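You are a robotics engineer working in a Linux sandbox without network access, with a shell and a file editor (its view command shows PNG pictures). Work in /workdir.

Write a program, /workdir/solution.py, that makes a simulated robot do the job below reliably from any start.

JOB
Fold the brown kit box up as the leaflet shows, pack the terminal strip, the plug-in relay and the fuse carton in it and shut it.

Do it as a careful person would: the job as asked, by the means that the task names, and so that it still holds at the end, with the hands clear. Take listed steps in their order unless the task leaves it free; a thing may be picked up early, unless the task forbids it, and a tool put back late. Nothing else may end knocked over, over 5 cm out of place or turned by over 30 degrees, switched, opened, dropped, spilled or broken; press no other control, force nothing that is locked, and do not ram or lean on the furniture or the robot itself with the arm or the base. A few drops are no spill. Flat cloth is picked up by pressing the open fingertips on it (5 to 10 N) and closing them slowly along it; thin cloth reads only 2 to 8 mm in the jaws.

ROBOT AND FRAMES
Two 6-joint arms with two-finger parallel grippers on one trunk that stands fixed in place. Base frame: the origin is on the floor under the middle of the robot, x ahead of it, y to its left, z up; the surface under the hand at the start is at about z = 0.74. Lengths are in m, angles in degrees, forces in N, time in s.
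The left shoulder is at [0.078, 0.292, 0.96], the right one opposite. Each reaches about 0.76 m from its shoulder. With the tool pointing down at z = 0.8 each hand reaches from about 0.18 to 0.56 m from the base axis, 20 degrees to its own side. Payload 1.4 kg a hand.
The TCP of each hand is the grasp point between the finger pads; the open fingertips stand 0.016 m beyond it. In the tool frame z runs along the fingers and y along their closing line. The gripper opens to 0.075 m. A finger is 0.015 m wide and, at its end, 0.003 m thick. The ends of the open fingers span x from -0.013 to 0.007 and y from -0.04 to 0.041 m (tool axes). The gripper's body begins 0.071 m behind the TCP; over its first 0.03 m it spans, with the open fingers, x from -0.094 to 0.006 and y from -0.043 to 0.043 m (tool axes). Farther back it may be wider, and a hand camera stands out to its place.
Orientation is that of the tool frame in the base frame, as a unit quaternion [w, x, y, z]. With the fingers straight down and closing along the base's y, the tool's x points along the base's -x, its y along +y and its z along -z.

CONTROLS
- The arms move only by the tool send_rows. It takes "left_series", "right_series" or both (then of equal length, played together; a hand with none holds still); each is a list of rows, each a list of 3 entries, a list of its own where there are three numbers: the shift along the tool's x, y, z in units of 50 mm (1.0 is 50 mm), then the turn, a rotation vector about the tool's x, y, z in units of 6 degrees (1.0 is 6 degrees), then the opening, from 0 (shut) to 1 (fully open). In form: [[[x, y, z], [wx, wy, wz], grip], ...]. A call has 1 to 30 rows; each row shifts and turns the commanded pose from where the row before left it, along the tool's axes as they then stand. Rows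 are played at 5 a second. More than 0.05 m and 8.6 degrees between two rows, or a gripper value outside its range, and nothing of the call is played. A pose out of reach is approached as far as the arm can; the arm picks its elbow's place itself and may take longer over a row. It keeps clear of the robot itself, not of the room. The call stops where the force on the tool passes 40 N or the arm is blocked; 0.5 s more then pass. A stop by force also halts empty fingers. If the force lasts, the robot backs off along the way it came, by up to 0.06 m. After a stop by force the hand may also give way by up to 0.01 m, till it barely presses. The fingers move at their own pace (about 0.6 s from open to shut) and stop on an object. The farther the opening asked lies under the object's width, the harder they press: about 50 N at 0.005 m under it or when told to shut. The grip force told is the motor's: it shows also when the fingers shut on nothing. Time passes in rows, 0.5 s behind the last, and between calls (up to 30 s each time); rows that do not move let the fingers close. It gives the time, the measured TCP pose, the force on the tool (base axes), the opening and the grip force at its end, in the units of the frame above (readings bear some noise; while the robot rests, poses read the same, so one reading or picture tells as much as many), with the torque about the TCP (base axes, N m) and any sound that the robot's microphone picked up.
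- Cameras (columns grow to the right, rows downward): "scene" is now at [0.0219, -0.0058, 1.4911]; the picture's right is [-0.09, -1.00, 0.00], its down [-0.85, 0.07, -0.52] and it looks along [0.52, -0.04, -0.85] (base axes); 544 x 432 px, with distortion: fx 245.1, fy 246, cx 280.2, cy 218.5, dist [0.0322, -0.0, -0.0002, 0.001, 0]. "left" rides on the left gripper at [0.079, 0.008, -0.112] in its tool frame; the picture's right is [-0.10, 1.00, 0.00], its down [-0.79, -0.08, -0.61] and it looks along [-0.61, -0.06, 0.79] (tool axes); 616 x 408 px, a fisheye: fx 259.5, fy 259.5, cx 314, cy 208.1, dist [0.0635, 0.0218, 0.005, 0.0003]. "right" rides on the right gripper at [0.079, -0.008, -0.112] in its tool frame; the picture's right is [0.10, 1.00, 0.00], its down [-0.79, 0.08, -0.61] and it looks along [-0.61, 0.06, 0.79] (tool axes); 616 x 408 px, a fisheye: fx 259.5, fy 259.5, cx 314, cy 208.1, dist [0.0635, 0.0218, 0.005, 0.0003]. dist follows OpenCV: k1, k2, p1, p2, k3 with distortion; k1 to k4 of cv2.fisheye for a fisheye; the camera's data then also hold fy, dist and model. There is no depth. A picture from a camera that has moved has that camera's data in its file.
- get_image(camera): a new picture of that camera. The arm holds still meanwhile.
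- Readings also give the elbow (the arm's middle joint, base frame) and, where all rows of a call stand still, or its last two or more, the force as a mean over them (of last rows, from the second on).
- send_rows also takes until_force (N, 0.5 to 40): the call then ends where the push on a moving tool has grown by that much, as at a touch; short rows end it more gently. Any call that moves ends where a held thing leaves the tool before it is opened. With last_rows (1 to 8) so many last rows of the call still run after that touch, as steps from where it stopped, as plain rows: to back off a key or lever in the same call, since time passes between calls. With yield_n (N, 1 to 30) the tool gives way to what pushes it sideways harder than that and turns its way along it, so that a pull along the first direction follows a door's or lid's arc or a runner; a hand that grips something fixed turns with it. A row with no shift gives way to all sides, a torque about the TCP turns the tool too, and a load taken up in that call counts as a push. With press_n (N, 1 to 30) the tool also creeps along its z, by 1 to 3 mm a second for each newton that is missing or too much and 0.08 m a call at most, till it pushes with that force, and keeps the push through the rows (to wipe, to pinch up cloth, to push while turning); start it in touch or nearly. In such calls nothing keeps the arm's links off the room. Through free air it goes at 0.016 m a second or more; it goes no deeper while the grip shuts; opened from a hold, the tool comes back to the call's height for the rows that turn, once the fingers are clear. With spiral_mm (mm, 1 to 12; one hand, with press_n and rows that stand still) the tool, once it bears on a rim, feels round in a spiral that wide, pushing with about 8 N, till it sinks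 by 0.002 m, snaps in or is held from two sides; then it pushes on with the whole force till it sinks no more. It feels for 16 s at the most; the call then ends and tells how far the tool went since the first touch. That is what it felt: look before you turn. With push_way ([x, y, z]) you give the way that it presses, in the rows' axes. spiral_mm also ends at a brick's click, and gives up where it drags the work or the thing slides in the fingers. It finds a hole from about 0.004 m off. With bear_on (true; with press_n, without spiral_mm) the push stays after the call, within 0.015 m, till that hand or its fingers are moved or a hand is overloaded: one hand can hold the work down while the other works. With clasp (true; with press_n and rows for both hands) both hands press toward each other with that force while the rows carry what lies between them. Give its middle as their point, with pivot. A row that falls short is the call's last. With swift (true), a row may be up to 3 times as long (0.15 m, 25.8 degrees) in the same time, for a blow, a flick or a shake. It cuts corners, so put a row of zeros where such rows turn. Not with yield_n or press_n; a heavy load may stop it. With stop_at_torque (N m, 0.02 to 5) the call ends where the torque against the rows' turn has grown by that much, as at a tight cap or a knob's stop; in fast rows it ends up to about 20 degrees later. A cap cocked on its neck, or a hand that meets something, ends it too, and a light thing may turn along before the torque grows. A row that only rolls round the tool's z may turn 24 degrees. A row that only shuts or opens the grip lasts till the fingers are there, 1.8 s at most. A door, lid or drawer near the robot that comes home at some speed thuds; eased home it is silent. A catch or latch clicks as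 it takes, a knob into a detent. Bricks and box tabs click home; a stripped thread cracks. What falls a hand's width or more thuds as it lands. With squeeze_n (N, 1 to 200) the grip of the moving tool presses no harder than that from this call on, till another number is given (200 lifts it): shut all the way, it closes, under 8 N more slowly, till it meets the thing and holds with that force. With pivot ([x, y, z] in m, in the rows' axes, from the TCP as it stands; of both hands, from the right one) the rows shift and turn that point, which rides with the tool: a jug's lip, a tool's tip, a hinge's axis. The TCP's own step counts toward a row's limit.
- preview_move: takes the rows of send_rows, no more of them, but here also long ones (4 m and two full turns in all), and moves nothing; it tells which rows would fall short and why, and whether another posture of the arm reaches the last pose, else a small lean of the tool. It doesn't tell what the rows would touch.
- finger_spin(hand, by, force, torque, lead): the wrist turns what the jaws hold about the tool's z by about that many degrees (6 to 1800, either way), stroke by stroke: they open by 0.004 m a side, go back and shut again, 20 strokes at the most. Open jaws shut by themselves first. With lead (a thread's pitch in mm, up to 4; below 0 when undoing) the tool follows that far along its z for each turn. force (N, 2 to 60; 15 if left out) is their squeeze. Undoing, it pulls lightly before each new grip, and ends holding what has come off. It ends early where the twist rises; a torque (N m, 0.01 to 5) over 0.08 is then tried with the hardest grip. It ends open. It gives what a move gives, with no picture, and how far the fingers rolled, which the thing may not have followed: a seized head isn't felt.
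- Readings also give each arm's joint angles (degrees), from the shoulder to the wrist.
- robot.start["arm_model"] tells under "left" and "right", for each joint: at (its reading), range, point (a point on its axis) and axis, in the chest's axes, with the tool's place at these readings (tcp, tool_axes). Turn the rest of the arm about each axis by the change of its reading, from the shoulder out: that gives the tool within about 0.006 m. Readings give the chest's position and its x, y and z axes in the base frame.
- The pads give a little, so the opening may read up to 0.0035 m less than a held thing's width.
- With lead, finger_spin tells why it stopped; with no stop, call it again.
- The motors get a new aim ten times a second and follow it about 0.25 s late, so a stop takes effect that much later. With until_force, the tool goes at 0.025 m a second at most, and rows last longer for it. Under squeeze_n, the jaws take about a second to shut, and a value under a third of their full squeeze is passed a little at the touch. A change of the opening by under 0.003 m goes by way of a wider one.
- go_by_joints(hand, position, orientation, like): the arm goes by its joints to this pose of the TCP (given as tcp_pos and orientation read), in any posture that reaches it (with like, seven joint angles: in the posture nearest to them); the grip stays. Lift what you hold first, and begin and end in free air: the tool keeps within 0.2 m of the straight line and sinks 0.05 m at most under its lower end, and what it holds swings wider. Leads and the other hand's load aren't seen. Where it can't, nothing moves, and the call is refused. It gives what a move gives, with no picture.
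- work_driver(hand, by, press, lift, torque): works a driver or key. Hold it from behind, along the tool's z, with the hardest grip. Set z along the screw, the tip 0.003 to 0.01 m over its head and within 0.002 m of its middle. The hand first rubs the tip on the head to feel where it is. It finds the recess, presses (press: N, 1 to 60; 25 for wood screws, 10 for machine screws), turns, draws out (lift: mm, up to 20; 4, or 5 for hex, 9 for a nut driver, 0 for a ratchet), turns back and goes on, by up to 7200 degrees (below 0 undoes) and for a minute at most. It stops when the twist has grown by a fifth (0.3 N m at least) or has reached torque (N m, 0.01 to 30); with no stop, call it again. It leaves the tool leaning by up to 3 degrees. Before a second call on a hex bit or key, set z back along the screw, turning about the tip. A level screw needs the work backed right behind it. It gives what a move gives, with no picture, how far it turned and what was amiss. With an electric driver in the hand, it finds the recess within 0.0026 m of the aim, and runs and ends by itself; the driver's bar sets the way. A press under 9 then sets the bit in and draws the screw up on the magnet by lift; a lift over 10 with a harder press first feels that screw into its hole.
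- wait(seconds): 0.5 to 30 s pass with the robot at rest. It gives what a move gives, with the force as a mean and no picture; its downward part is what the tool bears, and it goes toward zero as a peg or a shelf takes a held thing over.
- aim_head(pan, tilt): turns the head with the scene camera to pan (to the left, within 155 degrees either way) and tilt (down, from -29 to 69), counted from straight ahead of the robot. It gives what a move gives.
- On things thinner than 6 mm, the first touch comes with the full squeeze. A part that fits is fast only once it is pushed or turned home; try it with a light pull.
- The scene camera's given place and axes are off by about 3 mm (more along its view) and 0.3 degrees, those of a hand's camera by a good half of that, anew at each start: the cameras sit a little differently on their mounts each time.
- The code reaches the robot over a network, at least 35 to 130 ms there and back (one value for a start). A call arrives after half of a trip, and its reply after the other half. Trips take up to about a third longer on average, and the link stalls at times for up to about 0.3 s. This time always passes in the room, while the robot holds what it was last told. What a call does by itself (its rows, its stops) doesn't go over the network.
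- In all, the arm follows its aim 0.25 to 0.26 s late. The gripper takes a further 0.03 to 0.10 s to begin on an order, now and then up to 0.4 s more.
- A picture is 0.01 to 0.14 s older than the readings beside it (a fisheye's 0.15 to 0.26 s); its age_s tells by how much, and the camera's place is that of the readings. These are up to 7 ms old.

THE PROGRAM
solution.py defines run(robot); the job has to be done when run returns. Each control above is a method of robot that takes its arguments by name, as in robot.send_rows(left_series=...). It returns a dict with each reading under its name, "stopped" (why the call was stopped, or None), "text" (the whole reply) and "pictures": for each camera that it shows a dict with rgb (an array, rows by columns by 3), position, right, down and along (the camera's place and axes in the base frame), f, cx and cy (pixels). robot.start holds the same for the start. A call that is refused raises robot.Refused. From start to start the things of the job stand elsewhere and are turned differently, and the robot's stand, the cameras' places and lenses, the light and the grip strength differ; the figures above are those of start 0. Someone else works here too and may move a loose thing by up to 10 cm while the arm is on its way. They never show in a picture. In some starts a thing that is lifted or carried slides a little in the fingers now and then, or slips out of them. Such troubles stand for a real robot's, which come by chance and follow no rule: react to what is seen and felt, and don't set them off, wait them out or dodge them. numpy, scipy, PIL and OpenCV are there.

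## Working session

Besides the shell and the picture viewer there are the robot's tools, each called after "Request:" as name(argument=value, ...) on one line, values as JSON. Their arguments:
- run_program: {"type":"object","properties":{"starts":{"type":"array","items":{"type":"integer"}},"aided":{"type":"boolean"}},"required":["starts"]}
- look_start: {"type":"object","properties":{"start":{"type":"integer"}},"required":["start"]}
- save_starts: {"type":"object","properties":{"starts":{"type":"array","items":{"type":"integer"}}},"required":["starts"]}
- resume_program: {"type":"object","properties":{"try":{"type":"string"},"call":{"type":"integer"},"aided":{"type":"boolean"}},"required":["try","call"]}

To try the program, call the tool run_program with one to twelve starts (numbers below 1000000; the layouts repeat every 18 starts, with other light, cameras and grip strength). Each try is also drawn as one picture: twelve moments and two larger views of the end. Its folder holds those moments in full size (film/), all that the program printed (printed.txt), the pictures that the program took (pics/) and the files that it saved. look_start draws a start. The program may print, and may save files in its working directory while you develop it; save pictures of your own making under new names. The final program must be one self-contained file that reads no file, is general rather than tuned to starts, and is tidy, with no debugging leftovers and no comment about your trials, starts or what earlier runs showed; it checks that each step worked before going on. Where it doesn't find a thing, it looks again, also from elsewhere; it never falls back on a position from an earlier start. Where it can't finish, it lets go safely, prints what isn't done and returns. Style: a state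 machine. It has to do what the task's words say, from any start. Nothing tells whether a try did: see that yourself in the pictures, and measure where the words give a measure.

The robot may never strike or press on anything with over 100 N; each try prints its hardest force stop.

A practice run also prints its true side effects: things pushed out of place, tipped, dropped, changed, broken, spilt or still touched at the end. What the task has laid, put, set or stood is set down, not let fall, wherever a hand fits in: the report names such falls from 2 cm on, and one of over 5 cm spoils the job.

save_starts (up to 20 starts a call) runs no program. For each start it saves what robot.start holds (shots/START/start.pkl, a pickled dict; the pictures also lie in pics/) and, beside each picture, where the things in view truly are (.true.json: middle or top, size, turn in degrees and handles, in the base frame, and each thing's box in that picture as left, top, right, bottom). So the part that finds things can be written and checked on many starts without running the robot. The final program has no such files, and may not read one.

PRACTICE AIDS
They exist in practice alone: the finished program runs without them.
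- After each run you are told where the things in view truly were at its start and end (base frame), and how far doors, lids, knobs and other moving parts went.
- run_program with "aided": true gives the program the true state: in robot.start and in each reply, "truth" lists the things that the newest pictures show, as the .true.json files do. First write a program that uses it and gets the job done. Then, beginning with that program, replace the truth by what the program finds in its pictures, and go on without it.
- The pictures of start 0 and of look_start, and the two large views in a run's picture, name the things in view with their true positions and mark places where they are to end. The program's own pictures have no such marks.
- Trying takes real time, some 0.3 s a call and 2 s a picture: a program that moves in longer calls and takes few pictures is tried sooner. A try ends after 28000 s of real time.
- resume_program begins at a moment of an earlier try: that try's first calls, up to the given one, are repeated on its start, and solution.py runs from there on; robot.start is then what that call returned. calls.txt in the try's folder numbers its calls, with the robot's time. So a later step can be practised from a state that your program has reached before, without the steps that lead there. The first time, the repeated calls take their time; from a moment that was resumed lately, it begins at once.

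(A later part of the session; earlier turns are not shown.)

View /workdir/runs/071_start43/film.png

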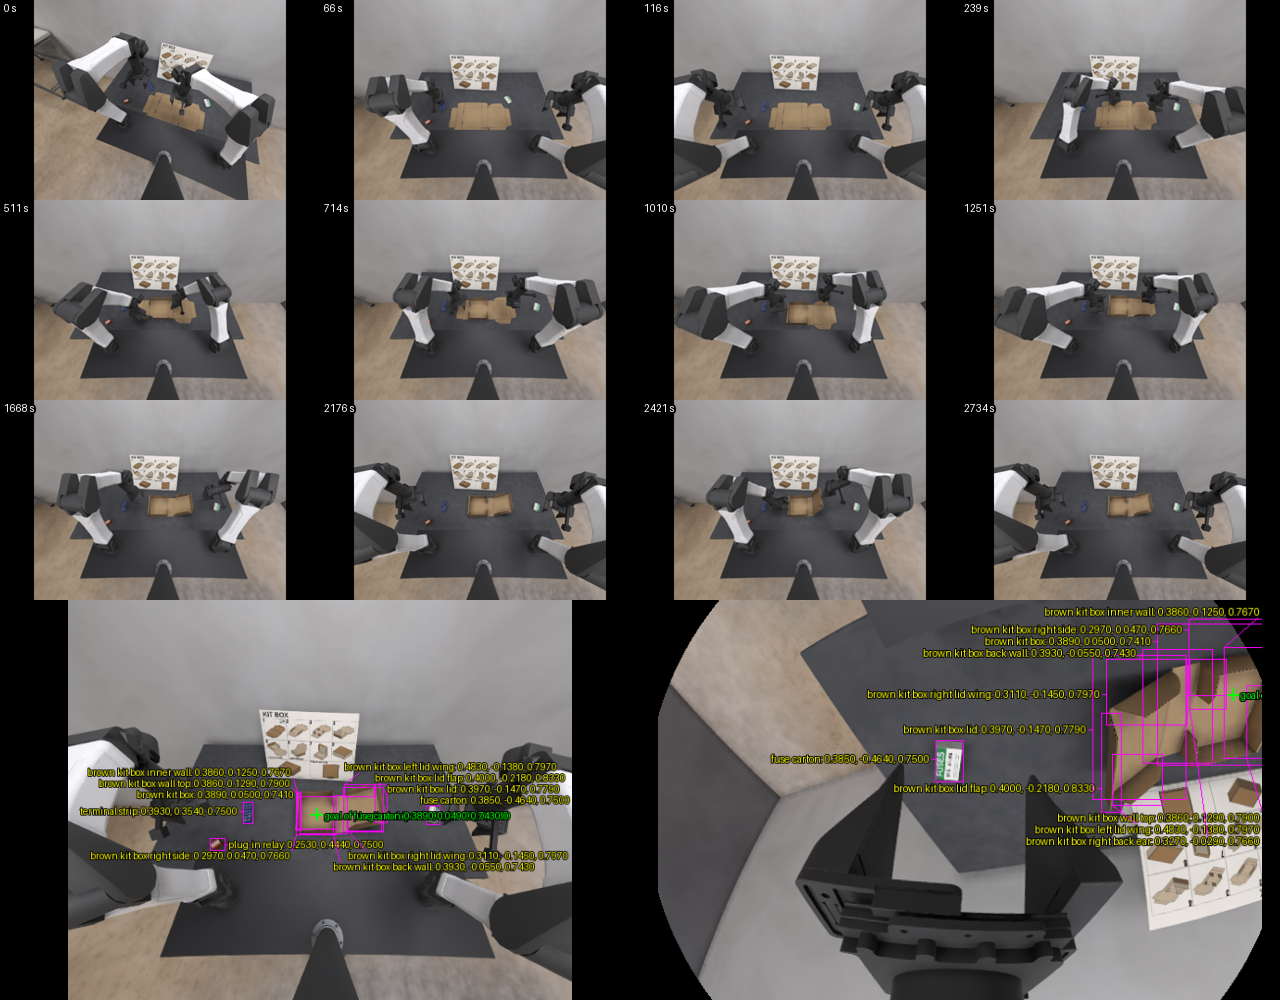

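```bash
cd /workdir; wc -l src/*.py; cat src/bench.py
```

```text
   240 src/bench.py
    49 src/camera.py
   183 src/close.py
   194 src/dev.py
   117 src/find.py
   313 src/fold.py
    83 src/geom.py
    16 src/head.py
   116 src/job.py
    71 src/kin.py
   112 src/model.py
   215 src/pack.py
   225 src/rig.py
   110 src/track0.py
   139 src/world.py
  2183 total
# ---------------------------------------------------------------- poses and paths at the box

TIP_HALF = np.array([5.0, 3.0])
A, V = np.eye(2)
STATION_Y = 50.0
FAR_X, MIDDLE_X, CLAMP_X = 338.0, 380.0, 408.0  # how far off the box stands for the work on its different parts
Lookout = namedtuple("Lookout", "tip lean sideways", defaults=(20, False))  # a place from which a hand sees the box at a slant


def with_gap(key, gap):
    return key[0], gap, key[2]


def sweep(name, low, high, step=3):
    return [{name: angle} for angle in np.arange(low, high + 1, step)]


def moved(key, by):
    return shifted(key[0], by), key[1], key[2]


class Bench:
    """Hand paths in work coordinates: a toward the robot, v toward the lid, z up, from the middle of the box's floor.
    The fore hand is the one at the front wall's end of the blank, the aft hand the one at the lid's end."""

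    def __init__(self, rig, table):
        self.rig, self.world, self.table = rig, rig.world, table
        self.near = 1 if self.world.box()[0, 0] < 0 else -1
        self.fore, self.aft = HANDS[::self.near]
        self.own = {self.fore: -V, self.aft: V}
        self.mirror = np.array([self.near, 1, 1])
        self.outer_x = np.clip(table.near_edge + 130, CLAMP_X, 436)
        self.unchecked = None

    def station(self, x):
        """The box's place and yaw for work at this distance from the robot."""
        return np.array([x, STATION_Y * self.near, 90 + 90 * self.near])

    def key(self, tip, lean, camera, gap=0.0, finger=(0, 0), force=(0, 0, 0)):
        """A pose, gap and load. The hand leans by angles toward a and v and has its camera on the given side.
        `tip` is the lowest point of the fingertips' middle, or of the finger on the given side."""
        R = pointing(self.mirror[:2] * lean, self.mirror[:2] * camera)
        point = np.array([0, np.sign(R[:2, 1] @ (self.mirror[:2] * finger)) * gap / 2, FINGER_REACH])
        place = self.mirror * tip + Z * (abs(R[2, :2]) @ TIP_HALF) - R @ point
        box = self.world.box()
        return box @ frame(R, place), gap, load_at(box[:3, :3] @ (self.mirror * force), point)

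    def path(self, hand, keys, pace):
        arm = self.rig.arms[hand]
        last, path = (arm.aim, arm.gap, arm.load), []
        for pose, gap, load in keys:
            far = np.linalg.norm(apply(pose, load[3:]) - apply(last[0], load[3:])) / pace
            turned = np.linalg.norm(rotvec(last[0][:3, :3].T @ pose[:3, :3])) / min(7.0, 2 + pace / 2)
            count = int(np.ceil(max(far, turned, np.linalg.norm(load[:3] - last[2][:3]) / 6, 0.5)))
            for s in np.arange(1, count + 1) / count:
                path.append((blend(last[0], pose, s), last[1] + s * (gap - last[1]), last[2] + s * (load - last[2])))
            last = (pose, gap, load)
        return path

    def go(self, hand, *keys, pace=30.0, **options):
        if keys:
            self.rig.play({hand: self.path(hand, keys, pace)}, **options)

    def go_both(self, keys, pace=30.0, **options):
        self.rig.play({hand: self.path(hand, keys[hand], pace) for hand in keys}, **options)

    def lag(self, hand, way):
        """How far the fingertips are short of their aim along a way."""
        return self.rig.miss(hand) @ self.world.box()[:3, :3] @ (self.mirror * way)

    def insist(self, hand, key, way, force, gain, most, within):
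        """Push harder along a way until the fingertips are at their aim. Gives the force that it took."""
        for _ in range(6):
            lag = self.lag(hand, way)
            if lag < within or force >= most:
                break
            force = min(force + gain * lag, most)
            self.go(hand, key(force), rest=1)
        return force

    def standby(self, hand, v=None, gap=FULL_GAP):
        """A key above the hand's own end of the blank."""
        raised = hand == self.aft and self.world.angle("back") > 15
        v = (-150 if hand == self.fore else 340 if raised else 270) if v is None else v
        return self.key((0, v, 170 if raised else 110), 15 * self.own[hand], self.own[hand], gap)

    def stand_by(self, *hands):
        self.rig.play({hand: self.rig.route(hand, [self.standby(hand)[0]], FULL_GAP) for hand in hands or HANDS})

    def look(self, hand, **options):
        """Bring a hand to rest and fit the box to its picture. Gives the share of the box's edges that are where they should be."""
        self.rig.settle(hand, **options)
        self.world.loosen(1, 0.4)
        share = self.world.track(hand, self.rig.picture(hand), self.rig.reply)
        if share < 0.3:
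            raise Setback("the box is not where it was")
        return share

    def find_again(self, hand, skip=(), slack=9):
        """After a touch that may have moved the box, and turned the creases to skip. Gives the view."""
        world, picture = self.world, self.rig.picture(hand)
        world.loosen(slack, slack / 3)
        if world.track(hand, picture, self.rig.reply, (24, 16, 10, 6, 4, 3, 3), skip) < 0.3:
            raise Setback("the box is not where it was")
        return BoxView(picture, inverse(world.box()) @ world.eye(hand, picture, self.rig.reply), world.angles())

    def visit(self, hand, lookout):
        camera = A if lookout.sideways else self.own[hand]
        self.rig.travel(hand, self.key(lookout.tip, lookout.lean * self.own[hand], camera)[0], gap=0)

    def gauge(self, hand, lookout, *searches):
        """Measure creases from where the hand is and from a lookout. Each search is a list of guesses for some angles."""
        names = [name for guesses in searches for name in guesses[0]]
        views = [self.find_again(hand, names)]
        if lookout:
            self.visit(hand, lookout)
            views.append(self.find_again(hand, names, 2))
        for guesses in searches:
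            self.world.measure(views, guesses)

    @contextmanager
    def checked(self, *gauging):
        """Round a touch that may turn creases: they are gauged after it, or after the setback that cuts it short."""
        self.unchecked = gauging
        yield
        self.gauge(*gauging)
        self.unchecked = None

    def shapes(self):
        """What the box may look like now: as last seen, or with a few guesses for the creases that are still to be gauged."""
        guesses = self.unchecked[2] if self.unchecked else []
        return [{}] + guesses[::1 + len(guesses) // 12]

    def reassess(self):
        self.stand_by()
        self.gauge(*self.unchecked or (self.fore, None))
        self.unchecked = None

    def pin_for(self, hand, end):
        """A place on the card and a side for the camera, at which a hand can take the box from where it is to an end pose."""
        move, own = end @ inverse(self.world.box()), self.own[hand]

        def ease(pin):
            poses = [self.key((*pin[0], z), 12 * own, pin[1])[0] for z in (0, 90)]
            return min(12, *[self.rig.ease(hand, T @ pose) for T in (np.eye(4), move) for pose in poses])

        rows = (222, 260) if hand == self.aft else (-20, -105) if self.world.angle("front") < 3 else (-20,)
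        return max([((a, v), unit(side * A + own)) for a in (0, 40, -40, 70) for v in rows for side in (0.7, 0.2, 1.5, -0.4)], key=ease)

    def shift(self, goal):
        """Slide the box to a place and yaw under the shut fingers of both hands."""
        end = frame(turn(Z, goal[2]), (*goal[:2], TABLE_Z))
        pins = {hand: self.pin_for(hand, end) for hand in HANDS}

        def keys(box, *heights, force=0):
            move = box @ inverse(self.world.box())
            drag = lambda at: unit(apply(end, self.mirror * [*at, 0]) - apply(self.world.box(), self.mirror * [*at, 0]))
            return {hand: [(move @ self.key((*at, z), 12 * self.own[hand], camera)[0], 0, load_at(force * (0.5 * drag(at) - Z)))
                           for z in heights] for hand, (at, camera) in pins.items()}

        self.rig.play({hand: self.rig.route(hand, [above[0][0]], 0) for hand, above in keys(self.world.box(), 90).items()})
        self.find_again(self.aft)
        self.look(self.fore)
        start = self.world.box()
        self.go_both(keys(start, 10))
        self.go_both(keys(start, 2), pace=4)
        self.go_both(keys(blend(start, end, 0.03), CARD, force=6), pace=4)
        steps = [keys(blend(start, end, s), CARD, force=6) for s in (0.25, 0.5, 0.75, 1)]
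        self.go_both({hand: [step[hand][0] for step in steps] for hand in HANDS}, pace=8)
        self.go_both(keys(end, CARD, 90))
        self.world.reset(BOX, goal, [6, 6, 3])
        self.stand_by()
        self.find_again(self.fore)

    def take_station(self, x):
        """Slide the box to where the work at hand is in reach. It trails the fingers, so they aim beyond."""
        goal = self.station(x)
        for attempt in attempts(6, "the box does not slide to its place"):
            off = self.world.x[BOX] - goal
            off[2] = wrap(off[2])
            if (abs(off - [4 * np.sign(x - MIDDLE_X), 0, 0]) < np.multiply([14, 24, 5.5], max(1, attempt / 2))).all():
                break
            self.shift(goal - np.clip(0.3 * (1 + attempt) * off, [-7, -10, -7], [7, 10, 7]))


class Hinge:
    """Keys for a hand whose jaws lie across a crease: x runs from the crease inward, and a positive lean is inward.
    The tilt is along the crease, toward the camera's side."""

    def __init__(self, bench, origin, inward, camera, tilt=0):
        self.bench, self.origin, self.inward, self.camera, self.tilt = bench, np.array(origin), inward, camera, tilt

    def key(self, side, x, z, lean, gap, push=0.0, lift=0.0):
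        along = np.degrees(np.arctan2(sind(self.tilt), cosd(self.tilt) * cosd(lean)))
        return self.bench.key((*(self.origin + x * self.inward), z), lean * self.inward + along * self.camera,
                              self.camera, gap, side * self.inward, (*(push * self.inward), lift))

    def outer(self, *place):
        return self.key(-1, *place)

    def inner(self, *place):
        return self.key(1, *place)


class Hold:
    """One hand pressed down on the box, which it keeps in place while the other works."""

    def __init__(self, bench, hand, tip, lean, camera, weight, gap=0.0, rise=None):
        self.bench, self.hand = bench, hand
        key = lambda up, force=0: bench.key(tip + up * Z, lean, camera, gap, force=-force * Z)
        bench.go(hand, key(rise or 90 - tip[2]))
        bench.look(hand)
        bench.go(hand, key(7), pace=20)
        bench.rig.settle(hand)
        self.key = key(0, weight)
        bench.go(hand, key(-0.5), self.key, pace=3.5)

    def brace(self, push):
        """Push along v as well, against what the other hand does."""
        pose, gap, load = self.key
        self.bench.go(self.hand, (pose, gap, load + load_at(push * self.bench.world.box()[:3, 1], np.zeros(3))))

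    def lift(self, height=90):
        pose, gap, _ = self.key
        self.bench.go(self.hand, (pose, gap, NO_LOAD), (shifted(pose, height * Z), gap, NO_LOAD))


class FrontHold(Hold):
    """The fore hand holds the front wall down, low enough for the lid to swing over it."""

    def __init__(self, bench, weight=12):
        bench.go(bench.fore, bench.key((20, -110, 120), -20 * V, unit(A + V), 50))
        super().__init__(bench, bench.fore, (20, -72, 50), -30 * V, V, weight, gap=50, rise=35)

    def leave(self):
        key = lambda v, z: self.bench.key((20, v, z), -30 * V, V, 50)
        self.lift(1)
        self.bench.go(self.hand, key(-80, 62), key(-125, 75), self.bench.key((20, -160, 130), -25 * V, unit(2 * A + V), 60), pace=15)
```

```bash
cd /workdir; cat src/fold.py
```

```text
# ---------------------------------------------------------------- folding the blank

LEAST_BITE = (12.0, 8.0)  # how high an edge has to stand for the jaws to take it: surely, and with luck
FRONT_CREASES = ("front", "top", "inner")
FRONT_HOME = dict(front=89.5, top=80, inner=99)
FRONT_STAGES = [(0, 0, 0), (0, 16, 0), (20, 20, 3), (36, 18, 7), (52, 19, 3), (52, 35, 30), (52, 53, 58), (52, 20, 78), (30, 28, 80), (10, 30, 80)]
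FRONT_GUESSES = [FRONT_HOME] + [dict(zip(FRONT_CREASES, angles)) for a, b in zip(FRONT_STAGES, FRONT_STAGES[1:]) for angles in np.linspace(a, b, 6)]


def peak_for(rest):
    """How far a crease has to be bent for it to spring back to an angle."""
    return (rest + 5.4) / 0.63


def rest_after(peak):
    return 0.63 * peak - 5.4


def inner_crease(front, top):
    """Where the inner wall's crease lies (x, z), counted from the front wall's crease."""
    return np.array([-48.1 * cosd(front) - 6.7 * cosd(front + top), 48.1 * sind(front) + 6.7 * sind(front + top)])


class Folder:
    """The folds that turn the blank into a tray with a creased lid."""

    def __init__(self, bench):
        self.bench, self.rig, self.world = bench, bench.rig, bench.world
        self.fore, self.aft = bench.fore, bench.aft

    def prise(self, hand, hinge, length, angle, lean):
        """Lift a flat panel's edge: one finger pins the card inside the crease, the other draws the edge in as the hand leans.
        The edge creeps off the fingertip, so the hand leans and lets go in one quick move."""
        go, rig = self.bench.go, self.rig
        edge, height = length * cosd(angle), length * sind(angle)
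        x = 70 - edge

        def key(lean, gap, push=2, share=0.0):
            pose, _, load = hinge.inner(min(x, gap + 2 - edge), CARD, lean, gap, push, -21)
            return pose, 46.0 if push else gap, load * [1, 1, 1, 1, 1 - 2 * share, 1]

        go(hand, hinge.inner(x - 2, height + 28, -4, FULL_GAP))
        self.bench.look(hand)
        go(hand, hinge.inner(x + 1, 9, -4, FULL_GAP), pace=8)
        rig.settle(hand)
        go(hand, hinge.inner(x, 2, -4, FULL_GAP), key(-4, FULL_GAP, 0, 0.2), pace=3)
        rig.arms[hand].gap = 46.0
        go(hand, key(-3, 68, share=0.2), rest=3, squeeze_n=16)
        path = [key(a, rig.gap(hand)) for a in [*np.arange(5, lean, 8), lean, lean, lean]]
        try:
            rig.play({hand: path + [with_gap(path[-1], FULL_GAP)]}, carrying=True)
        except Setback:
            rig.play({hand: [(rig.tool(hand), FULL_GAP, NO_LOAD)]}, rest=1)
        go(hand, hinge.inner(x, CARD, lean / 2, FULL_GAP, 0, -13), hinge.inner(x, CARD, 0, FULL_GAP),
           hinge.inner(x - 3, 60, -4, FULL_GAP), pace=12)
        return 2 * lean

    def take_edge(self, hand, hinge, length, angle, crease=(0, 0)):
        """Put the jaws round a raised edge. Gives the hand's lean and the depth of the bite."""
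        lean = np.clip(angle - 33, -20, -4)
        height = crease[1] + length * sind(angle)
        depth = min(height / cosd(lean), 0.55 * length)
        x = crease[0] - length * cosd(angle) - 1.4 * sind(angle) - depth * sind(lean)
        z = max(height - depth * cosd(lean) - 1, 0)
        gap = min(FULL_GAP, (depth * cosd(angle - lean) + CARD) / sind(angle - lean) + 18)
        down = -3 if z < 1 else 0
        self.bench.go(hand, hinge.outer(x - 8, height + 24, lean, gap))
        self.bench.look(hand)
        self.bench.go(hand, hinge.outer(x - 8, z + 4, lean, gap), pace=8)
        self.rig.settle(hand)
        self.bench.go(hand, hinge.outer(x - 7, z, lean, gap, 0, down), hinge.outer(x, z, lean, gap - 14, 0, down), pace=4, squeeze_n=50)
        return lean, depth

    @staticmethod
    def bite(hinge, length, grip, angle, down=2, push=0, crease=(0, 0)):
        """The key at which the jaws hold a panel's edge at an angle."""
        lean, depth = max(grip[0], angle - 90), grip[1]
        x = crease[0] - length * cosd(angle) - 1.4 * sind(angle) - depth * sind(lean)
        z = crease[1] + 0.4 + length * sind(angle) - 1.4 * cosd(angle) - depth * cosd(lean)
        gap = min(FULL_GAP, (depth * cosd(angle - lean) + CARD) / sind(angle - lean))
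        return with_gap(hinge.outer(x, max(z, 0), lean, gap, push, -down), max(gap - 6, 0))

    def clamp(self, hand, hinge, length, angle, peak, drag=0.0):
        """Bend a panel over in the jaws, as far as their bite allows. On the way the box is pushed off, to make room for the hand."""
        grip = self.take_edge(hand, hinge, length, angle)
        depth = grip[1]
        peak = peak if depth > 16.5 else min(peak, 110, 30 + 4.5 * depth)
        drag = drag * X * (peak > 120)
        way = [*np.arange(angle + 5, peak, 8), peak]
        self.bench.go(hand, *[moved(self.bite(hinge, length, grip, a), drag * np.clip((a - 85) / 40, 0, 1)) for a in way], pace=6, rest=1)
        self.world.x[BOX] += drag
        self.rig.wait(15 if peak > 120 else 3)
        back = 0.63 * peak
        self.bench.go(hand, *[self.bite(hinge, length, grip, a, 1) for a in np.linspace(peak, back, 7)[1:]], pace=9)
        lean, x = max(grip[0], back - 90), -(length - depth) * cosd(back) - 12 - depth * max(cosd(back), 0)
        self.bench.go(hand, hinge.outer(x, length * sind(back) - depth, lean, 45), hinge.outer(x, length + 25, lean, 45), pace=12)
        return peak

    def stroke(self, hand, hinge, length, angle, peak):
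        """Bend a standing panel over with one finger, while the other pins the card inside the crease."""
        x = min(length + 7, 68 - length * cosd(angle))

        def key(a):
            lean = -2 + 35 * np.clip((a - angle) / max(85 - angle, 40), 0, 1)
            face = np.arange(0, length + 0.1, 0.25)[:, None] * [-cosd(a), sind(a)] + 1.4 * np.array([-sind(a), 1 - cosd(a)])
            face -= [x, CARD + 3 * sind(lean)]
            span = (face @ [-cosd(lean), sind(lean)])[face @ [sind(lean), cosd(lean)] >= 0].max()
            return hinge.inner(x, CARD, lean, min(FULL_GAP, span - 1.5 * (a - angle) / (peak - angle)), 3 * min(1, (a - angle) / 40), -21)

        go = self.bench.go
        go(hand, hinge.inner(x, length * sind(angle) + 22, -2, FULL_GAP))
        self.bench.look(hand)
        go(hand, hinge.inner(x, 9, -2, FULL_GAP), pace=12)
        self.rig.settle(hand)
        go(hand, hinge.inner(x, 2, -2, FULL_GAP), hinge.inner(x, CARD, -2, FULL_GAP, 0, -21), pace=3)
        go(hand, *map(key, np.linspace(angle, peak, 12)), pace=1, rest=2, squeeze_n=200)
        self.rig.wait(15)
        go(hand, hinge.inner(x, CARD, 20, FULL_GAP, 0, -13), hinge.inner(x, CARD, 5, FULL_GAP), hinge.inner(x, length + 25, 0, FULL_GAP), pace=8)
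        return peak

    def raise_pair(self, hand, kind, crease, length, goal, least):
        """Stand up the side walls or the lid's wings: the far one, then the near one."""
        bench, world = self.bench, self.world
        for s in (-1, 1):
            name, peak = (kind, s * bench.near), peak_for(goal)
            hinge = lambda tilt: Hinge(bench, (s * crease[0], crease[1]), -s * A, bench.own[hand], tilt)
            lookout = Lookout((-25 * s, -60 if kind == "side" else 210, 90))
            for attempt in attempts(12, f"a {kind} does not stay up"):
                angle = world.angle(name)
                if angle > least:
                    break
                if s > 0 or angle < 40:
                    bench.take_station(bench.outer_x if s > 0 else FAR_X)
                with bench.checked(hand, lookout, sweep(name, 0, 104)):
                    if length * sind(angle) < LEAST_BITE[attempt % 2]:
                        bent = self.prise(hand, hinge(0), length, angle, 27)
                    elif s > 0 and angle > 62:
                        bent = self.stroke(hand, hinge(16), length, angle, peak + 2.5)
                    else:
                        bent = self.clamp(hand, hinge(20), length, angle, 122 if s > 0 else peak, (s < 0) * max(CLAMP_X - world.x[0], 0))
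                    if kind == "side" and bent > 130:
                        for end in ("front ear", "back ear"):
                            world.expect((end, name[1]), -13, 3)
                if world.angle(name) > 78:
                    peak = min(peak + (goal - world.angle(name)) / 0.63, peak_for(goal) + 10)
        bench.stand_by(hand)

    def sides(self):
        self.raise_pair(self.fore, "side", (SIDE_U, -30), 48, 88.5, 84)

    def wings(self):
        self.raise_pair(self.aft, "wing", (WING_U, 220), 40, 92.5, 88.5)

    def ear_name(self, s, end):
        return "front ear" if end < 0 else "back ear", s * self.bench.near

    def ear(self, hand, s, end, peak):
        """Take an ear between the jaws from above and swing it round its upright crease."""
        bench, name = self.bench, self.ear_name(s, end)
        angle, out = self.world.angle(name), 38 / np.tan(np.radians(self.world.angle(("side", name[1]))))
        first, back = max(25 if s > 0 else 0, angle), rest_after(peak) + 2
        way = lambda a: np.array([-s * sind(a), end * cosd(a)])

        def key(a, gap, z=31, out=0.0, turned=None, push=0.0):
            place = np.array([s * (SIDE_U + out), end * EAR_V]) + (42 if s < 0 else 32) * way(a)
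            return bench.key((*place, z), (0, 0), -s * way(a if turned is None else turned), gap, force=(*(push * way(a + 90)), 0))

        bench.go(hand, key(angle, 36, 72, out, first))
        bench.look(hand)
        bench.go(hand, key(angle, 36, 31, out, first), pace=15)
        bench.go(hand, key(first, 0, 31, out / 2), rest=2, squeeze_n=50)
        bench.go(hand, *[key(a, 0, push=0.8 * a / peak) for a in [*np.arange(first + 15, peak - 5, 15), peak]], pace=10)
        self.rig.wait(15)
        bench.go(hand, *[key(a, 0) for a in np.linspace(peak, back, 4)[1:]], pace=12)
        bench.go(hand, key(back, 30), rest=1)
        bench.go(hand, key(back, 30, 75))

    def ears(self, end, peak, least):
        """Fold in the two ears at the front (-1) or the back (1), while the other hand holds the box."""
        bench, world = self.bench, self.world
        hand, other = (self.fore, self.aft)[::-end]
        lookout = Lookout((0, -130, 90), 0) if end < 0 else Lookout((0, 75, 90))
        todo = [s for s in (-1, 1) if world.angle(self.ear_name(s, end)) < least]
        if not todo:
            return
        bench.take_station(MIDDLE_X if world.angle(("wing", bench.near)) < 45 else CLAMP_X)
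        bench.go(hand, bench.standby(hand, end * 210, 30))
        locked = self.pitch() > 255
        if locked:
            hold = Hold(bench, other, (0, -77, 50), -42 * V, A, 13)
        else:
            hold = Hold(bench, other, (0, -end * 108, CARD), 28 * bench.own[other], A, 18)
        for s in todo:
            name = self.ear_name(s, end)
            searches = [sweep(name, -21, 112)] + ([] if locked else [sweep(("side", name[1]), 66, 96)])
            for attempt in attempts(4, "an ear does not stay in"):
                with bench.checked(hand, lookout, *searches):
                    self.ear(hand, s, end, peak + 2 * attempt)
                if world.angle(name) >= least - 5 * attempt:
                    break
        bench.go(hand, bench.standby(hand))
        hold.lift()
        bench.stand_by(other)

    def pitch(self):
        """The inner wall's angle to the floor."""
        return sum(map(self.world.angle, FRONT_CREASES))

    def hold_floor(self):
        return Hold(self.bench, self.aft, (20, 60, CARD), 38 * V, A, 19)

    def raise_front(self):
        """Draw the front wall upright by the inner wall's edge."""
        bench, world, hand = self.bench, self.world, self.fore
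        hold, hinge, pitch = self.hold_floor(), Hinge(bench, (14, -WALL_V), V, A), self.pitch()
        grip = self.take_edge(hand, hinge, 46.2, pitch, inner_crease(world.angle("front"), world.angle("top")))
        key = lambda front, p, push, down=0: self.bite(hinge, 46.2, grip, p, down, push, inner_crease(front, 0.7 * (p - front)))
        for pull, stages in ((2, [(2, pitch + 8, 0, 1), (6, pitch + 18, 0, 1), (14, 45, 0.5), (24, 58, 1)]),
                             (3, [(38, 70, 1.8), (54, 82, 2.8), (68, 92, 3.6)]), (4, [(80, 102, 4.2), (91, 113, 4.8, 1)])):
            hold.brace(-pull)
            bench.go(hand, *[key(*stage) for stage in stages if stage[1] > pitch and stage[0] > world.angle("front") - 6], pace=7)
        self.rig.wait(30)
        hold.brace(-3)
        last = key(55, 72, 0)
        bench.go(hand, key(80, 97, 4), key(68, 85, 2), last, pace=9)
        bench.go(hand, with_gap(last, 40), rest=1)
        bench.go(hand, (shifted(last[0], 40 * Z), 40, NO_LOAD))
        hold.lift()

    def roll_front(self):
        """Roll the inner wall over the ears and bring it home."""
        bench, world, hand = self.bench, self.world, self.fore
        hold, hinge = self.hold_floor(), Hinge(bench, (12, -WALL_V), V, A)

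        def on_inner(front, p, lean, push, down, off=0):
            """The inner finger on the inner wall's back."""
            x, z = (inner_crease(front, min(0.65 * (p - front), 100)) + [0, 1.4] + 33 * np.array([-cosd(p), sind(p)])
                    - (1.4 + off) * np.array([sind(p), cosd(p)]))
            return hinge.inner(x, z, lean, 50 if p < 165 else (x + 1.4 + 35 * cosd(front)) / cosd(lean), push, -down)

        def on_front(angle, off=0):
            """The outer finger on the front wall."""
            return hinge.outer(-38 * cosd(angle) - 1.4 - off, 38 * sind(angle), -40, np.interp(angle, (55, 85), (64, 42)), angle / 70 * (not off))

        front, pitch = world.angle("front"), self.pitch()
        curled = pitch - front > 60
        near = on_front(front, 14) if curled else on_inner(front, pitch, -40, 0, 0, 18)
        bench.go(hand, moved(near, 40 * Z - 30 * world.box()[:3, 1]), near, squeeze_n=50)
        bench.look(hand)
        hold.brace(-2)
        if curled:
            bench.go(hand, on_front(front, 2), *map(on_front, np.linspace(front, 88, 5)), pace=6, rest=1)
            pitch += 88 - front - 15
        else:
            bench.go(hand, on_inner(front, pitch, -40, 0, 0, 3), on_inner(front + 8, pitch + 12, -40, 0.6, 0), pace=6)
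        for stages in ([(70, 100, -40, 1.2, 0), (78, 120, -40, 1.6, 1)], [(81, 145, -40, 1.6, 2.5), (84, 165, -36, 1.3, 4.5), (86, 180, -26, 1, 6)],
                       [(87, 195, -14, 0.5, 8), (87, 210, -5, 0, 8)], [(88, 225, 2, 0, 8), (89, 240, 8, 0, 6)]):
            bench.go(hand, *[on_inner(*stage) for stage in stages if stage[1] > pitch + 15], pace=6, rest=1)
        self.lock_front(hinge)
        hold.lift()

    def lock_front(self, hinge):
        """With both walls in the jaws, rock the hand. Leaning out lifts the tabs over the floor, leaning in sinks them into their slots."""
        bench, hand = self.bench, self.fore
        key = lambda lean, gap, down: with_gap(hinge.inner(gap * cosd(lean) - 1.4 - 31 * max(sind(lean), 0), 19, lean, gap, 0, -down), 0)
        bench.go(hand, key(12, 21, 3), pace=6, rest=4, squeeze_n=25)
        for _ in range(3):
            bench.go(hand, key(-5, 9, 3), pace=4, rest=2)
            bench.go(hand, key(18, 18, 12), pace=4, rest=2)
            if self.rig.clicks >= 2:
                break
        bench.go(hand, with_gap(key(10, 14, 0), 22))
        bench.go(hand, hinge.inner(20, 19, 0, 36), rest=2)
        locked = self.rig.clicks >= 2
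        bench.go(hand, *([] if locked else [hinge.inner(45, 50, 0, 75)]), hinge.inner(20, 100, 0, 36 if locked else 75))

    def front(self):
        """Raise the front wall and roll it over the ears, until it stays and both of its tabs have clicked."""
        bench, world = self.bench, self.world
        for _ in attempts(9, "the front wall does not stay rolled over"):
            if self.pitch() > 255:
                break
            bench.take_station(MIDDLE_X)
            flat = self.pitch() < 11 and world.angle("front") < 6
            with bench.checked(self.fore, Lookout((0, -140, 90 if flat else 125), 0), FRONT_GUESSES):
                if flat:
                    self.prise(self.fore, Hinge(bench, (24, 3 - INNER_V), V, A), 49.2, self.pitch(), 33)
                elif world.angle("front") < 35 and self.pitch() < 80:
                    self.raise_front()
                else:
                    self.roll_front()
        world.assume({**FRONT_HOME, **dict.fromkeys(product(("side", "front ear"), (1, -1)), 89.5)})
        bench.stand_by()
        for weight in (14, 20, 24):
            if self.rig.clicks < 2:
                FrontHold(bench, weight).leave()
                bench.stand_by(self.fore)

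    def flap(self):
        bench, hinge = self.bench, Hinge(self.bench, (10, FLAP_V), -V, A)
        for attempt in attempts(8, "the flap does not stay up"):
            angle = self.world.angle("flap")
            if angle > 46:
                break
            bench.take_station(CLAMP_X)
            with bench.checked(self.aft, Lookout((0, 270, 90), 0), sweep("flap", 0, 72)):
                if 39 * sind(angle) < LEAST_BITE[attempt % 2]:
                    self.prise(self.aft, hinge, 39, angle, 24)
                else:
                    self.clamp(self.aft, hinge, 39, angle, 98)
        bench.stand_by(self.aft)
```

```bash
cd /workdir; cat src/close.py src/job.py
```

```text
# ---------------------------------------------------------------- raising the back wall and shutting the lid

LID_LOOKOUT = Lookout((20, -155, 140), sideways=True)
TUCKED = 158  # the lid's pitch from which on its flap is behind the front wall
LID_HOME = dict(back=88, lid=93, flap=85)
LID_SHUT = [dict(LID_HOME, lid=lid) for lid in range(96, 77, -2)]
LID_RAISED = [dict(back=back, lid=lid) for back, lid in product(range(0, 61, 4), (0, 8, 16, 24, 32, 42))]
LID_AJAR = [dict(back=47 if lid < 62 else 87, lid=lid, flap=flap) for lid, flap in product(range(0, 77, 4), (42, 54))]


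def lid_point(back, lid, along, out=0.0, flap=None, along_flap=0.0):
    """A point (v, z) on or off the outer face of the lid, or of its flap."""
    pitch = back + lid
    point = np.array([WALL_V, 1.4]) + 48.2 * heading(back) + along * heading(pitch)
    if flap is not None:
        pitch += flap
        point += along_flap * heading(pitch)
    return point + (1.4 + out) * heading(pitch - 90)


class Closer:
    """The folds of the back wall and the lid."""

    def __init__(self, bench):
        self.bench, self.rig, self.world = bench, bench.rig, bench.world
        self.fore, self.aft = bench.fore, bench.aft

    def pitch(self):
        """The lid's angle to the floor: 180 when it is shut."""
        return self.world.angle("back") + self.world.angle("lid")

    def touch(self, a, point, pitch, lean, force=(0, 0)):
        """The key for shut fingertips against a face that runs through a point (v, z) at a pitch."""
        normal = heading(pitch - 90)
        v, z = point + 3 * normal * abs(normal @ [-cosd(lean), sind(lean)])
        return self.bench.key((a, v, z - 3 * sind(lean)), (0, lean), A, force=(0, *force))

    def on_lid(self, back, lid, along, push=0.0, out=0.0, forward=0.0):
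        """The key for the aft hand on the lid's outer face."""
        pitch = back + lid
        lean = np.clip(50 + (110 - pitch) / 8, 46, 56)
        return self.touch(25, lid_point(back, lid, along, out), pitch, lean, push * heading(pitch + 90) - [forward, 0])

    def scoop(self):
        """Scoop up the lid by its flap and swing it over, till the back wall stands against its ears."""
        bench, hand = self.bench, self.aft
        rest, flap = np.array([self.world.angle("back"), self.world.angle("lid")]), self.world.angle("flap")
        swing = [74, 36 + 1.3 * rest[1]] - rest
        hold = FrontHold(bench)

        def key(share, out=0.0):
            back, lid = rest + share * swing
            point = lid_point(back, lid, 153, out, flap, 14 + 3.5 * share if share else 12)
            return self.touch(25, point, back + lid + flap, 56 - (back + lid) / 10, 0.7 * min(2.8 * share, 1) * heading(back + lid + 105))

        bench.go(hand, bench.key((25, 345, 70 + rest.sum()), 30 * V, A))
        bench.look(hand)
        bench.go(hand, key(0, 30) if rest.sum() > 8 else bench.key((25, 316, 9), 56 * V, A))
        self.rig.settle(hand)
        bench.go(hand, key(0, 2), *map(key, np.linspace(0.04, 0.47, 7)), pace=12)
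        hold.brace(0.5)
        bench.go(hand, *map(key, np.linspace(0.55, 1, 6)), pace=14)
        self.rig.wait(15)
        bench.go(hand, *map(key, np.linspace(0.91, 0.45, 6)), key(0.4, 14), self.on_lid(34, 14 + rest[1], 215, out=50), pace=25)
        hold.leave()

    def back_wall(self):
        for _ in attempts(4, "the back wall does not come up"):
            if self.world.angle("back") > 25:
                break
            if self.pitch() < 8:
                self.bench.take_station(CLAMP_X)
            with self.bench.checked(self.fore, LID_LOOKOUT, LID_RAISED):
                self.scoop()

    def swing_over(self, spring):
        """Push the back wall upright and the lid over, till the wings are in the box. The aft hand stays on the lid.
        `spring` is the share of its stiffness that the lid's crease still has."""
        bench, hand = self.bench, self.aft
        back, lid = self.world.angle("back"), self.world.angle("lid")
        hold = FrontHold(bench) if lid < 35 else None
        bench.go(hand, self.on_lid(back, lid, 215, out=50), self.on_lid(back, lid, 150, out=50), self.on_lid(back, lid, 40, out=40))
        if not hold:
            bench.look(self.fore)
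        self.rig.settle(hand)
        stages = [(back + 12, lid + 1, 0.8), (62, 4, 1.4), (78, 7, 2), (90, 12, 2.6)]
        keys = [self.on_lid(min(b, 90), max(l, lid), 32, push * spring, forward=push * (1 - spring) / 2) for b, l, push in stages if b >= back + 12]
        bench.go(hand, self.on_lid(back, lid, 32, out=3), *keys, pace=6)
        if hold:
            hold.brace(1)
        bench.go(hand, *[self.on_lid(90, max(l, lid), 32, push * spring, forward=forward + 1 - spring)
                         for l, push, forward in ((46, 3.2, 0.5), (56, 3.8, 1))], pace=3)
        self.rig.wait(8)
        if hold:
            hold.leave()
        self.world.assume(dict(back=90.5, lid=max(49, lid + 15)), 0.5)
        bench.go(self.fore, bench.key((10, -160, 150), -20 * V, A))
        bench.gauge(self.fore, LID_LOOKOUT._replace(tip=(50, -150, 120)), sweep("lid", 10, 84, 2))
        if self.world.angle("lid") < 38:
            raise Setback("the wings do not go into the box")

    def poise(self, spring):
        """Bring the lid down until the flap hangs just over the front wall, with the aft hand farther out on it. Gives that hand's push."""
        bench, rig, fore, aft = self.bench, self.rig, self.fore, self.aft
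        top = lambda lid, push=1, out=0: self.touch(10, lid_point(90, lid, 128, out), 90 + lid, -20, (0, -push))
        lid, push = min(self.world.angle("lid"), 72), 2.4 * spring
        bench.go(fore, bench.key((10, -110, 185), -20 * V, A), top(lid, 0, 16))
        rig.settle(fore)
        bench.go(fore, *[top(angle, spring) for angle in np.linspace(lid, 75, 5)], pace=7)
        bench.go(aft, self.on_lid(90, 73, 62, out=10), pace=8)
        rig.settle(aft)
        bench.go(aft, self.on_lid(90, 72, 62, push, forward=1 - spring), pace=3)
        bench.go(fore, top(72, 0, 16), self.shove(-115, 105), self.shove(-112, 55))
        rig.settle(fore)
        self.world.expect("lid", 73, 3)
        for _ in range(3):
            bench.find_again(fore)
            if self.world.angle("lid") < 76:
                break
            push -= 0.2 * (self.world.angle("lid") - 72)
            bench.go(aft, self.on_lid(90, 72, 62, push, forward=1 - spring), rest=1)
            self.world.expect("lid", self.world.angle("lid") - 2, 3)
        return push

    def shove(self, v, z, push=0.0, lift=0.0):
        """The key for the fore hand against the flap."""
        return self.bench.key((10, v, z), -9 * V, A, force=(0, push, lift))

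    def tuck(self, spring, weight):
        """The fore hand bends the flap in over the front wall, and the aft hand presses the lid down behind it."""
        bench, fore, aft, shove = self.bench, self.fore, self.aft, self.shove
        press = lambda lid, push, forward=0: self.on_lid(90, lid, 62, push, forward=forward)
        way = np.linspace(-110, -72, 17)
        heights, pushes, shares = (np.interp(way, *table) for table in (((-101, -88, -72), (55, 58, 60)), ((-99, -72), (0, 4.2)), ((-97, -80), (0, 1))))
        bench.go_both({fore: [shove(v, z, push, push / 8) for v, z, push in zip(way, heights, pushes)],
                       aft: [press(72 - 2 * s, weight + s, 1 - spring + s * spring) for s in shares]}, pace=5, rest=1)
        if bench.lag(fore, Y + Z) < -8:
            raise Setback("the fingers slip off the flap")
        push = bench.insist(fore, lambda push: shove(-72, 60, push, 0.5), Y, 4.2, 0.2, 7, 1.5)
        bench.go_both({fore: [shove(-72, 56, push, 1.5)], aft: [press(81, 7, 1)]}, pace=1, rest=1)
        weight = bench.insist(aft, lambda push: press(83, push, 1), -Z, 7, 0.7, 22, 1.0)
        if bench.lag(aft, -Z) > 3:
            raise Setback("the flap does not go in")
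        bench.go_both({fore: [shove(-73, 60), shove(-76, 90), shove(-110, 120)], aft: [press(84, min(weight, 7))]}, pace=6)

    def press_flush(self):
        """With one finger on the front wall as a stop, the other presses the lid level with it."""
        bench, hand = self.bench, self.fore
        key = lambda z, push=0: bench.key((10, -78, z), -8 * V, A, 16, -V, -push * Z)
        bench.go(hand, key(85))
        self.rig.settle(hand)
        bench.go(hand, key(66), key(58, 3), key(51, 10), pace=3, rest=2)
        self.rig.wait(5)
        if self.rig.arms[self.aft].load[:3].any():
            off = self.on_lid(90, 88, 62)
            bench.go(self.aft, off, moved(off, -70 * off[0][:3, 2]))
        bench.go(hand, key(52), key(70), key(110), pace=8)

    def looks_shut(self):
        """Whether the box has the edges of a shut one, after a while with the hands off it."""
        bench = self.bench
        self.world.assume(LID_HOME)
        bench.stand_by()
        self.rig.wait(10)
        bench.find_again(self.fore)
        bench.visit(self.fore, LID_LOOKOUT)
        share = bench.look(self.fore)
        bench.stand_by(self.fore)
        return share > 0.7

    def shut(self):
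        for _ in attempts(4, "the lid does not stay shut"):
            with self.bench.checked(self.fore, LID_LOOKOUT, LID_SHUT + LID_AJAR):
                if self.pitch() < TUCKED:
                    spring = np.interp(self.world.angle("lid"), (25, 50), (1, 0.5))
                    self.swing_over(spring)
                    self.tuck(spring, self.poise(spring))
                self.press_flush()
                flush = self.looks_shut()
            if flush and self.pitch() > TUCKED:
                break


# ---------------------------------------------------------------- the job

class Job:
    """The state machine. Each state does its step, checks it and names the next state. After a setback the hands
    withdraw, the box is found again, and the state is entered anew."""

    STEPS = {"survey": "finding the box and the parts", "clear": "clearing the work area", "sides": "raising the sides",
             "ears": "folding the ears in", "front": "raising and locking the front wall", "lid_creases": "creasing the wings and the flap",
             "back_wall": "raising the back wall", "pack": "packing the parts", "shut": "shutting the lid"}

    def __init__(self, robot):
        self.rig = Rig(robot)
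        self.world = self.rig.world
        self.bench = self.folder = self.packer = self.closer = None

    def find_box(self, turns, shapes):
        """Find the box with the head camera. Gives the picture."""
        rig, world = self.rig, self.world
        for pan, tilt in ((0, 60), (15, 54), (-15, 66)):
            rig.note(rig.robot.aim_head(pan=pan, tilt=tilt))
            picture = rig.picture("scene")
            view = rig.top_view("scene", picture, 0, 5)
            finds = [(*view.find_box(world.box(), {**world.angles(), **shape}, turns), shape) for shape in shapes]
            place, match, shape = max(finds, key=lambda find: find[1])
            if match > 0.4:
                world.assume(shape)
                world.reset(BOX, place, [6, 6, 4])
                world.track("scene", picture, rig.reply, (6, 4, 3, 3), list(shapes[-1]))
                return picture
        raise Setback("the box is nowhere to be seen")

    def survey(self):
        """Find the blank, the parts and the free table, and let each hand learn its errors from the blank."""
        rig, world = self.rig, self.world
        rig.retire(*HANDS)
        picture = self.find_box(range(0, 360, 5), [{}])
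        tops, view = rig.top_view("scene", picture, PART_HEIGHT, 2.5), rig.top_view("scene", picture, 0, 5)
        parts = {name: tops.find_part(name) for name in PART_SIZE}
        loose = distance_to_blank(world.box(), view.places) < 15
        for part in parts.values():
            if part.fit:
                loose |= np.linalg.norm(view.places - part.place, axis=-1) < 65
        self.bench = bench = Bench(rig, Table(view, loose))
        self.folder, self.packer, self.closer = Folder(bench), Packer(bench, parts), Closer(bench)
        for hand, v in ((bench.fore, -30), (bench.aft, 150)):
            for twist, height in ((0, 170), (40, 110), (-40, 110)):
                rig.travel(hand, rig.vantage(hand, apply(world.box(), (0, v, 0))[:2], height, twist))
                if world.track(hand, rig.picture(hand), rig.reply, (32, 24, 16, 12, 8, 5, 3, 3)) < 0.5:
                    raise Setback("a hand's camera does not find the blank")
            rig.retire(hand)
        return "clear"

    def clear(self):
        self.packer.clear()
        return "sides"

    def sides(self):
        self.folder.sides()
        return "ears"

    def ears(self):
        self.folder.ears(-1, 146, 70)
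        self.folder.ears(1, 158, 80)
        return "front"

    def front(self):
        self.folder.front()
        return "lid_creases"

    def lid_creases(self):
        """The wings and the flap are creased while the lid still lies on the table."""
        self.folder.wings()
        self.folder.flap()
        self.folder.ears(1, 160, 87)
        return "back_wall"

    def back_wall(self):
        self.closer.back_wall()
        return "pack"

    def pack(self):
        self.packer.pack()
        return "shut"

    def shut(self):
        self.closer.shut()
        return "done"

    def recover(self, state):
        """Find the box again, and measure the creases that the state was working on."""
        if state != "survey":
            self.find_box(range(-40, 41, 4), self.bench.shapes())
            self.bench.reassess()

    def run(self, state="survey"):
        setbacks, upset = Counter(), False
        while state != "done":
            try:
                if upset:
                    self.recover(state)
                state, upset = getattr(self, state)(), False
            except (Setback, self.rig.robot.Refused) as trouble:
                setbacks[state] += 1
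                upset = True
                print(f"Setback while {self.STEPS[state]}: {trouble}")
                self.rig.withdraw()
                if setbacks[state] > 6 or self.rig.overdue():
                    left = list(self.STEPS)[list(self.STEPS).index(state):]
                    print("Not done:", "; ".join(self.STEPS[step] for step in left))
                    return
        self.rig.retire(*HANDS)
        print("The box is folded, packed and shut.")


def run(robot):
    Job(robot).run()
```

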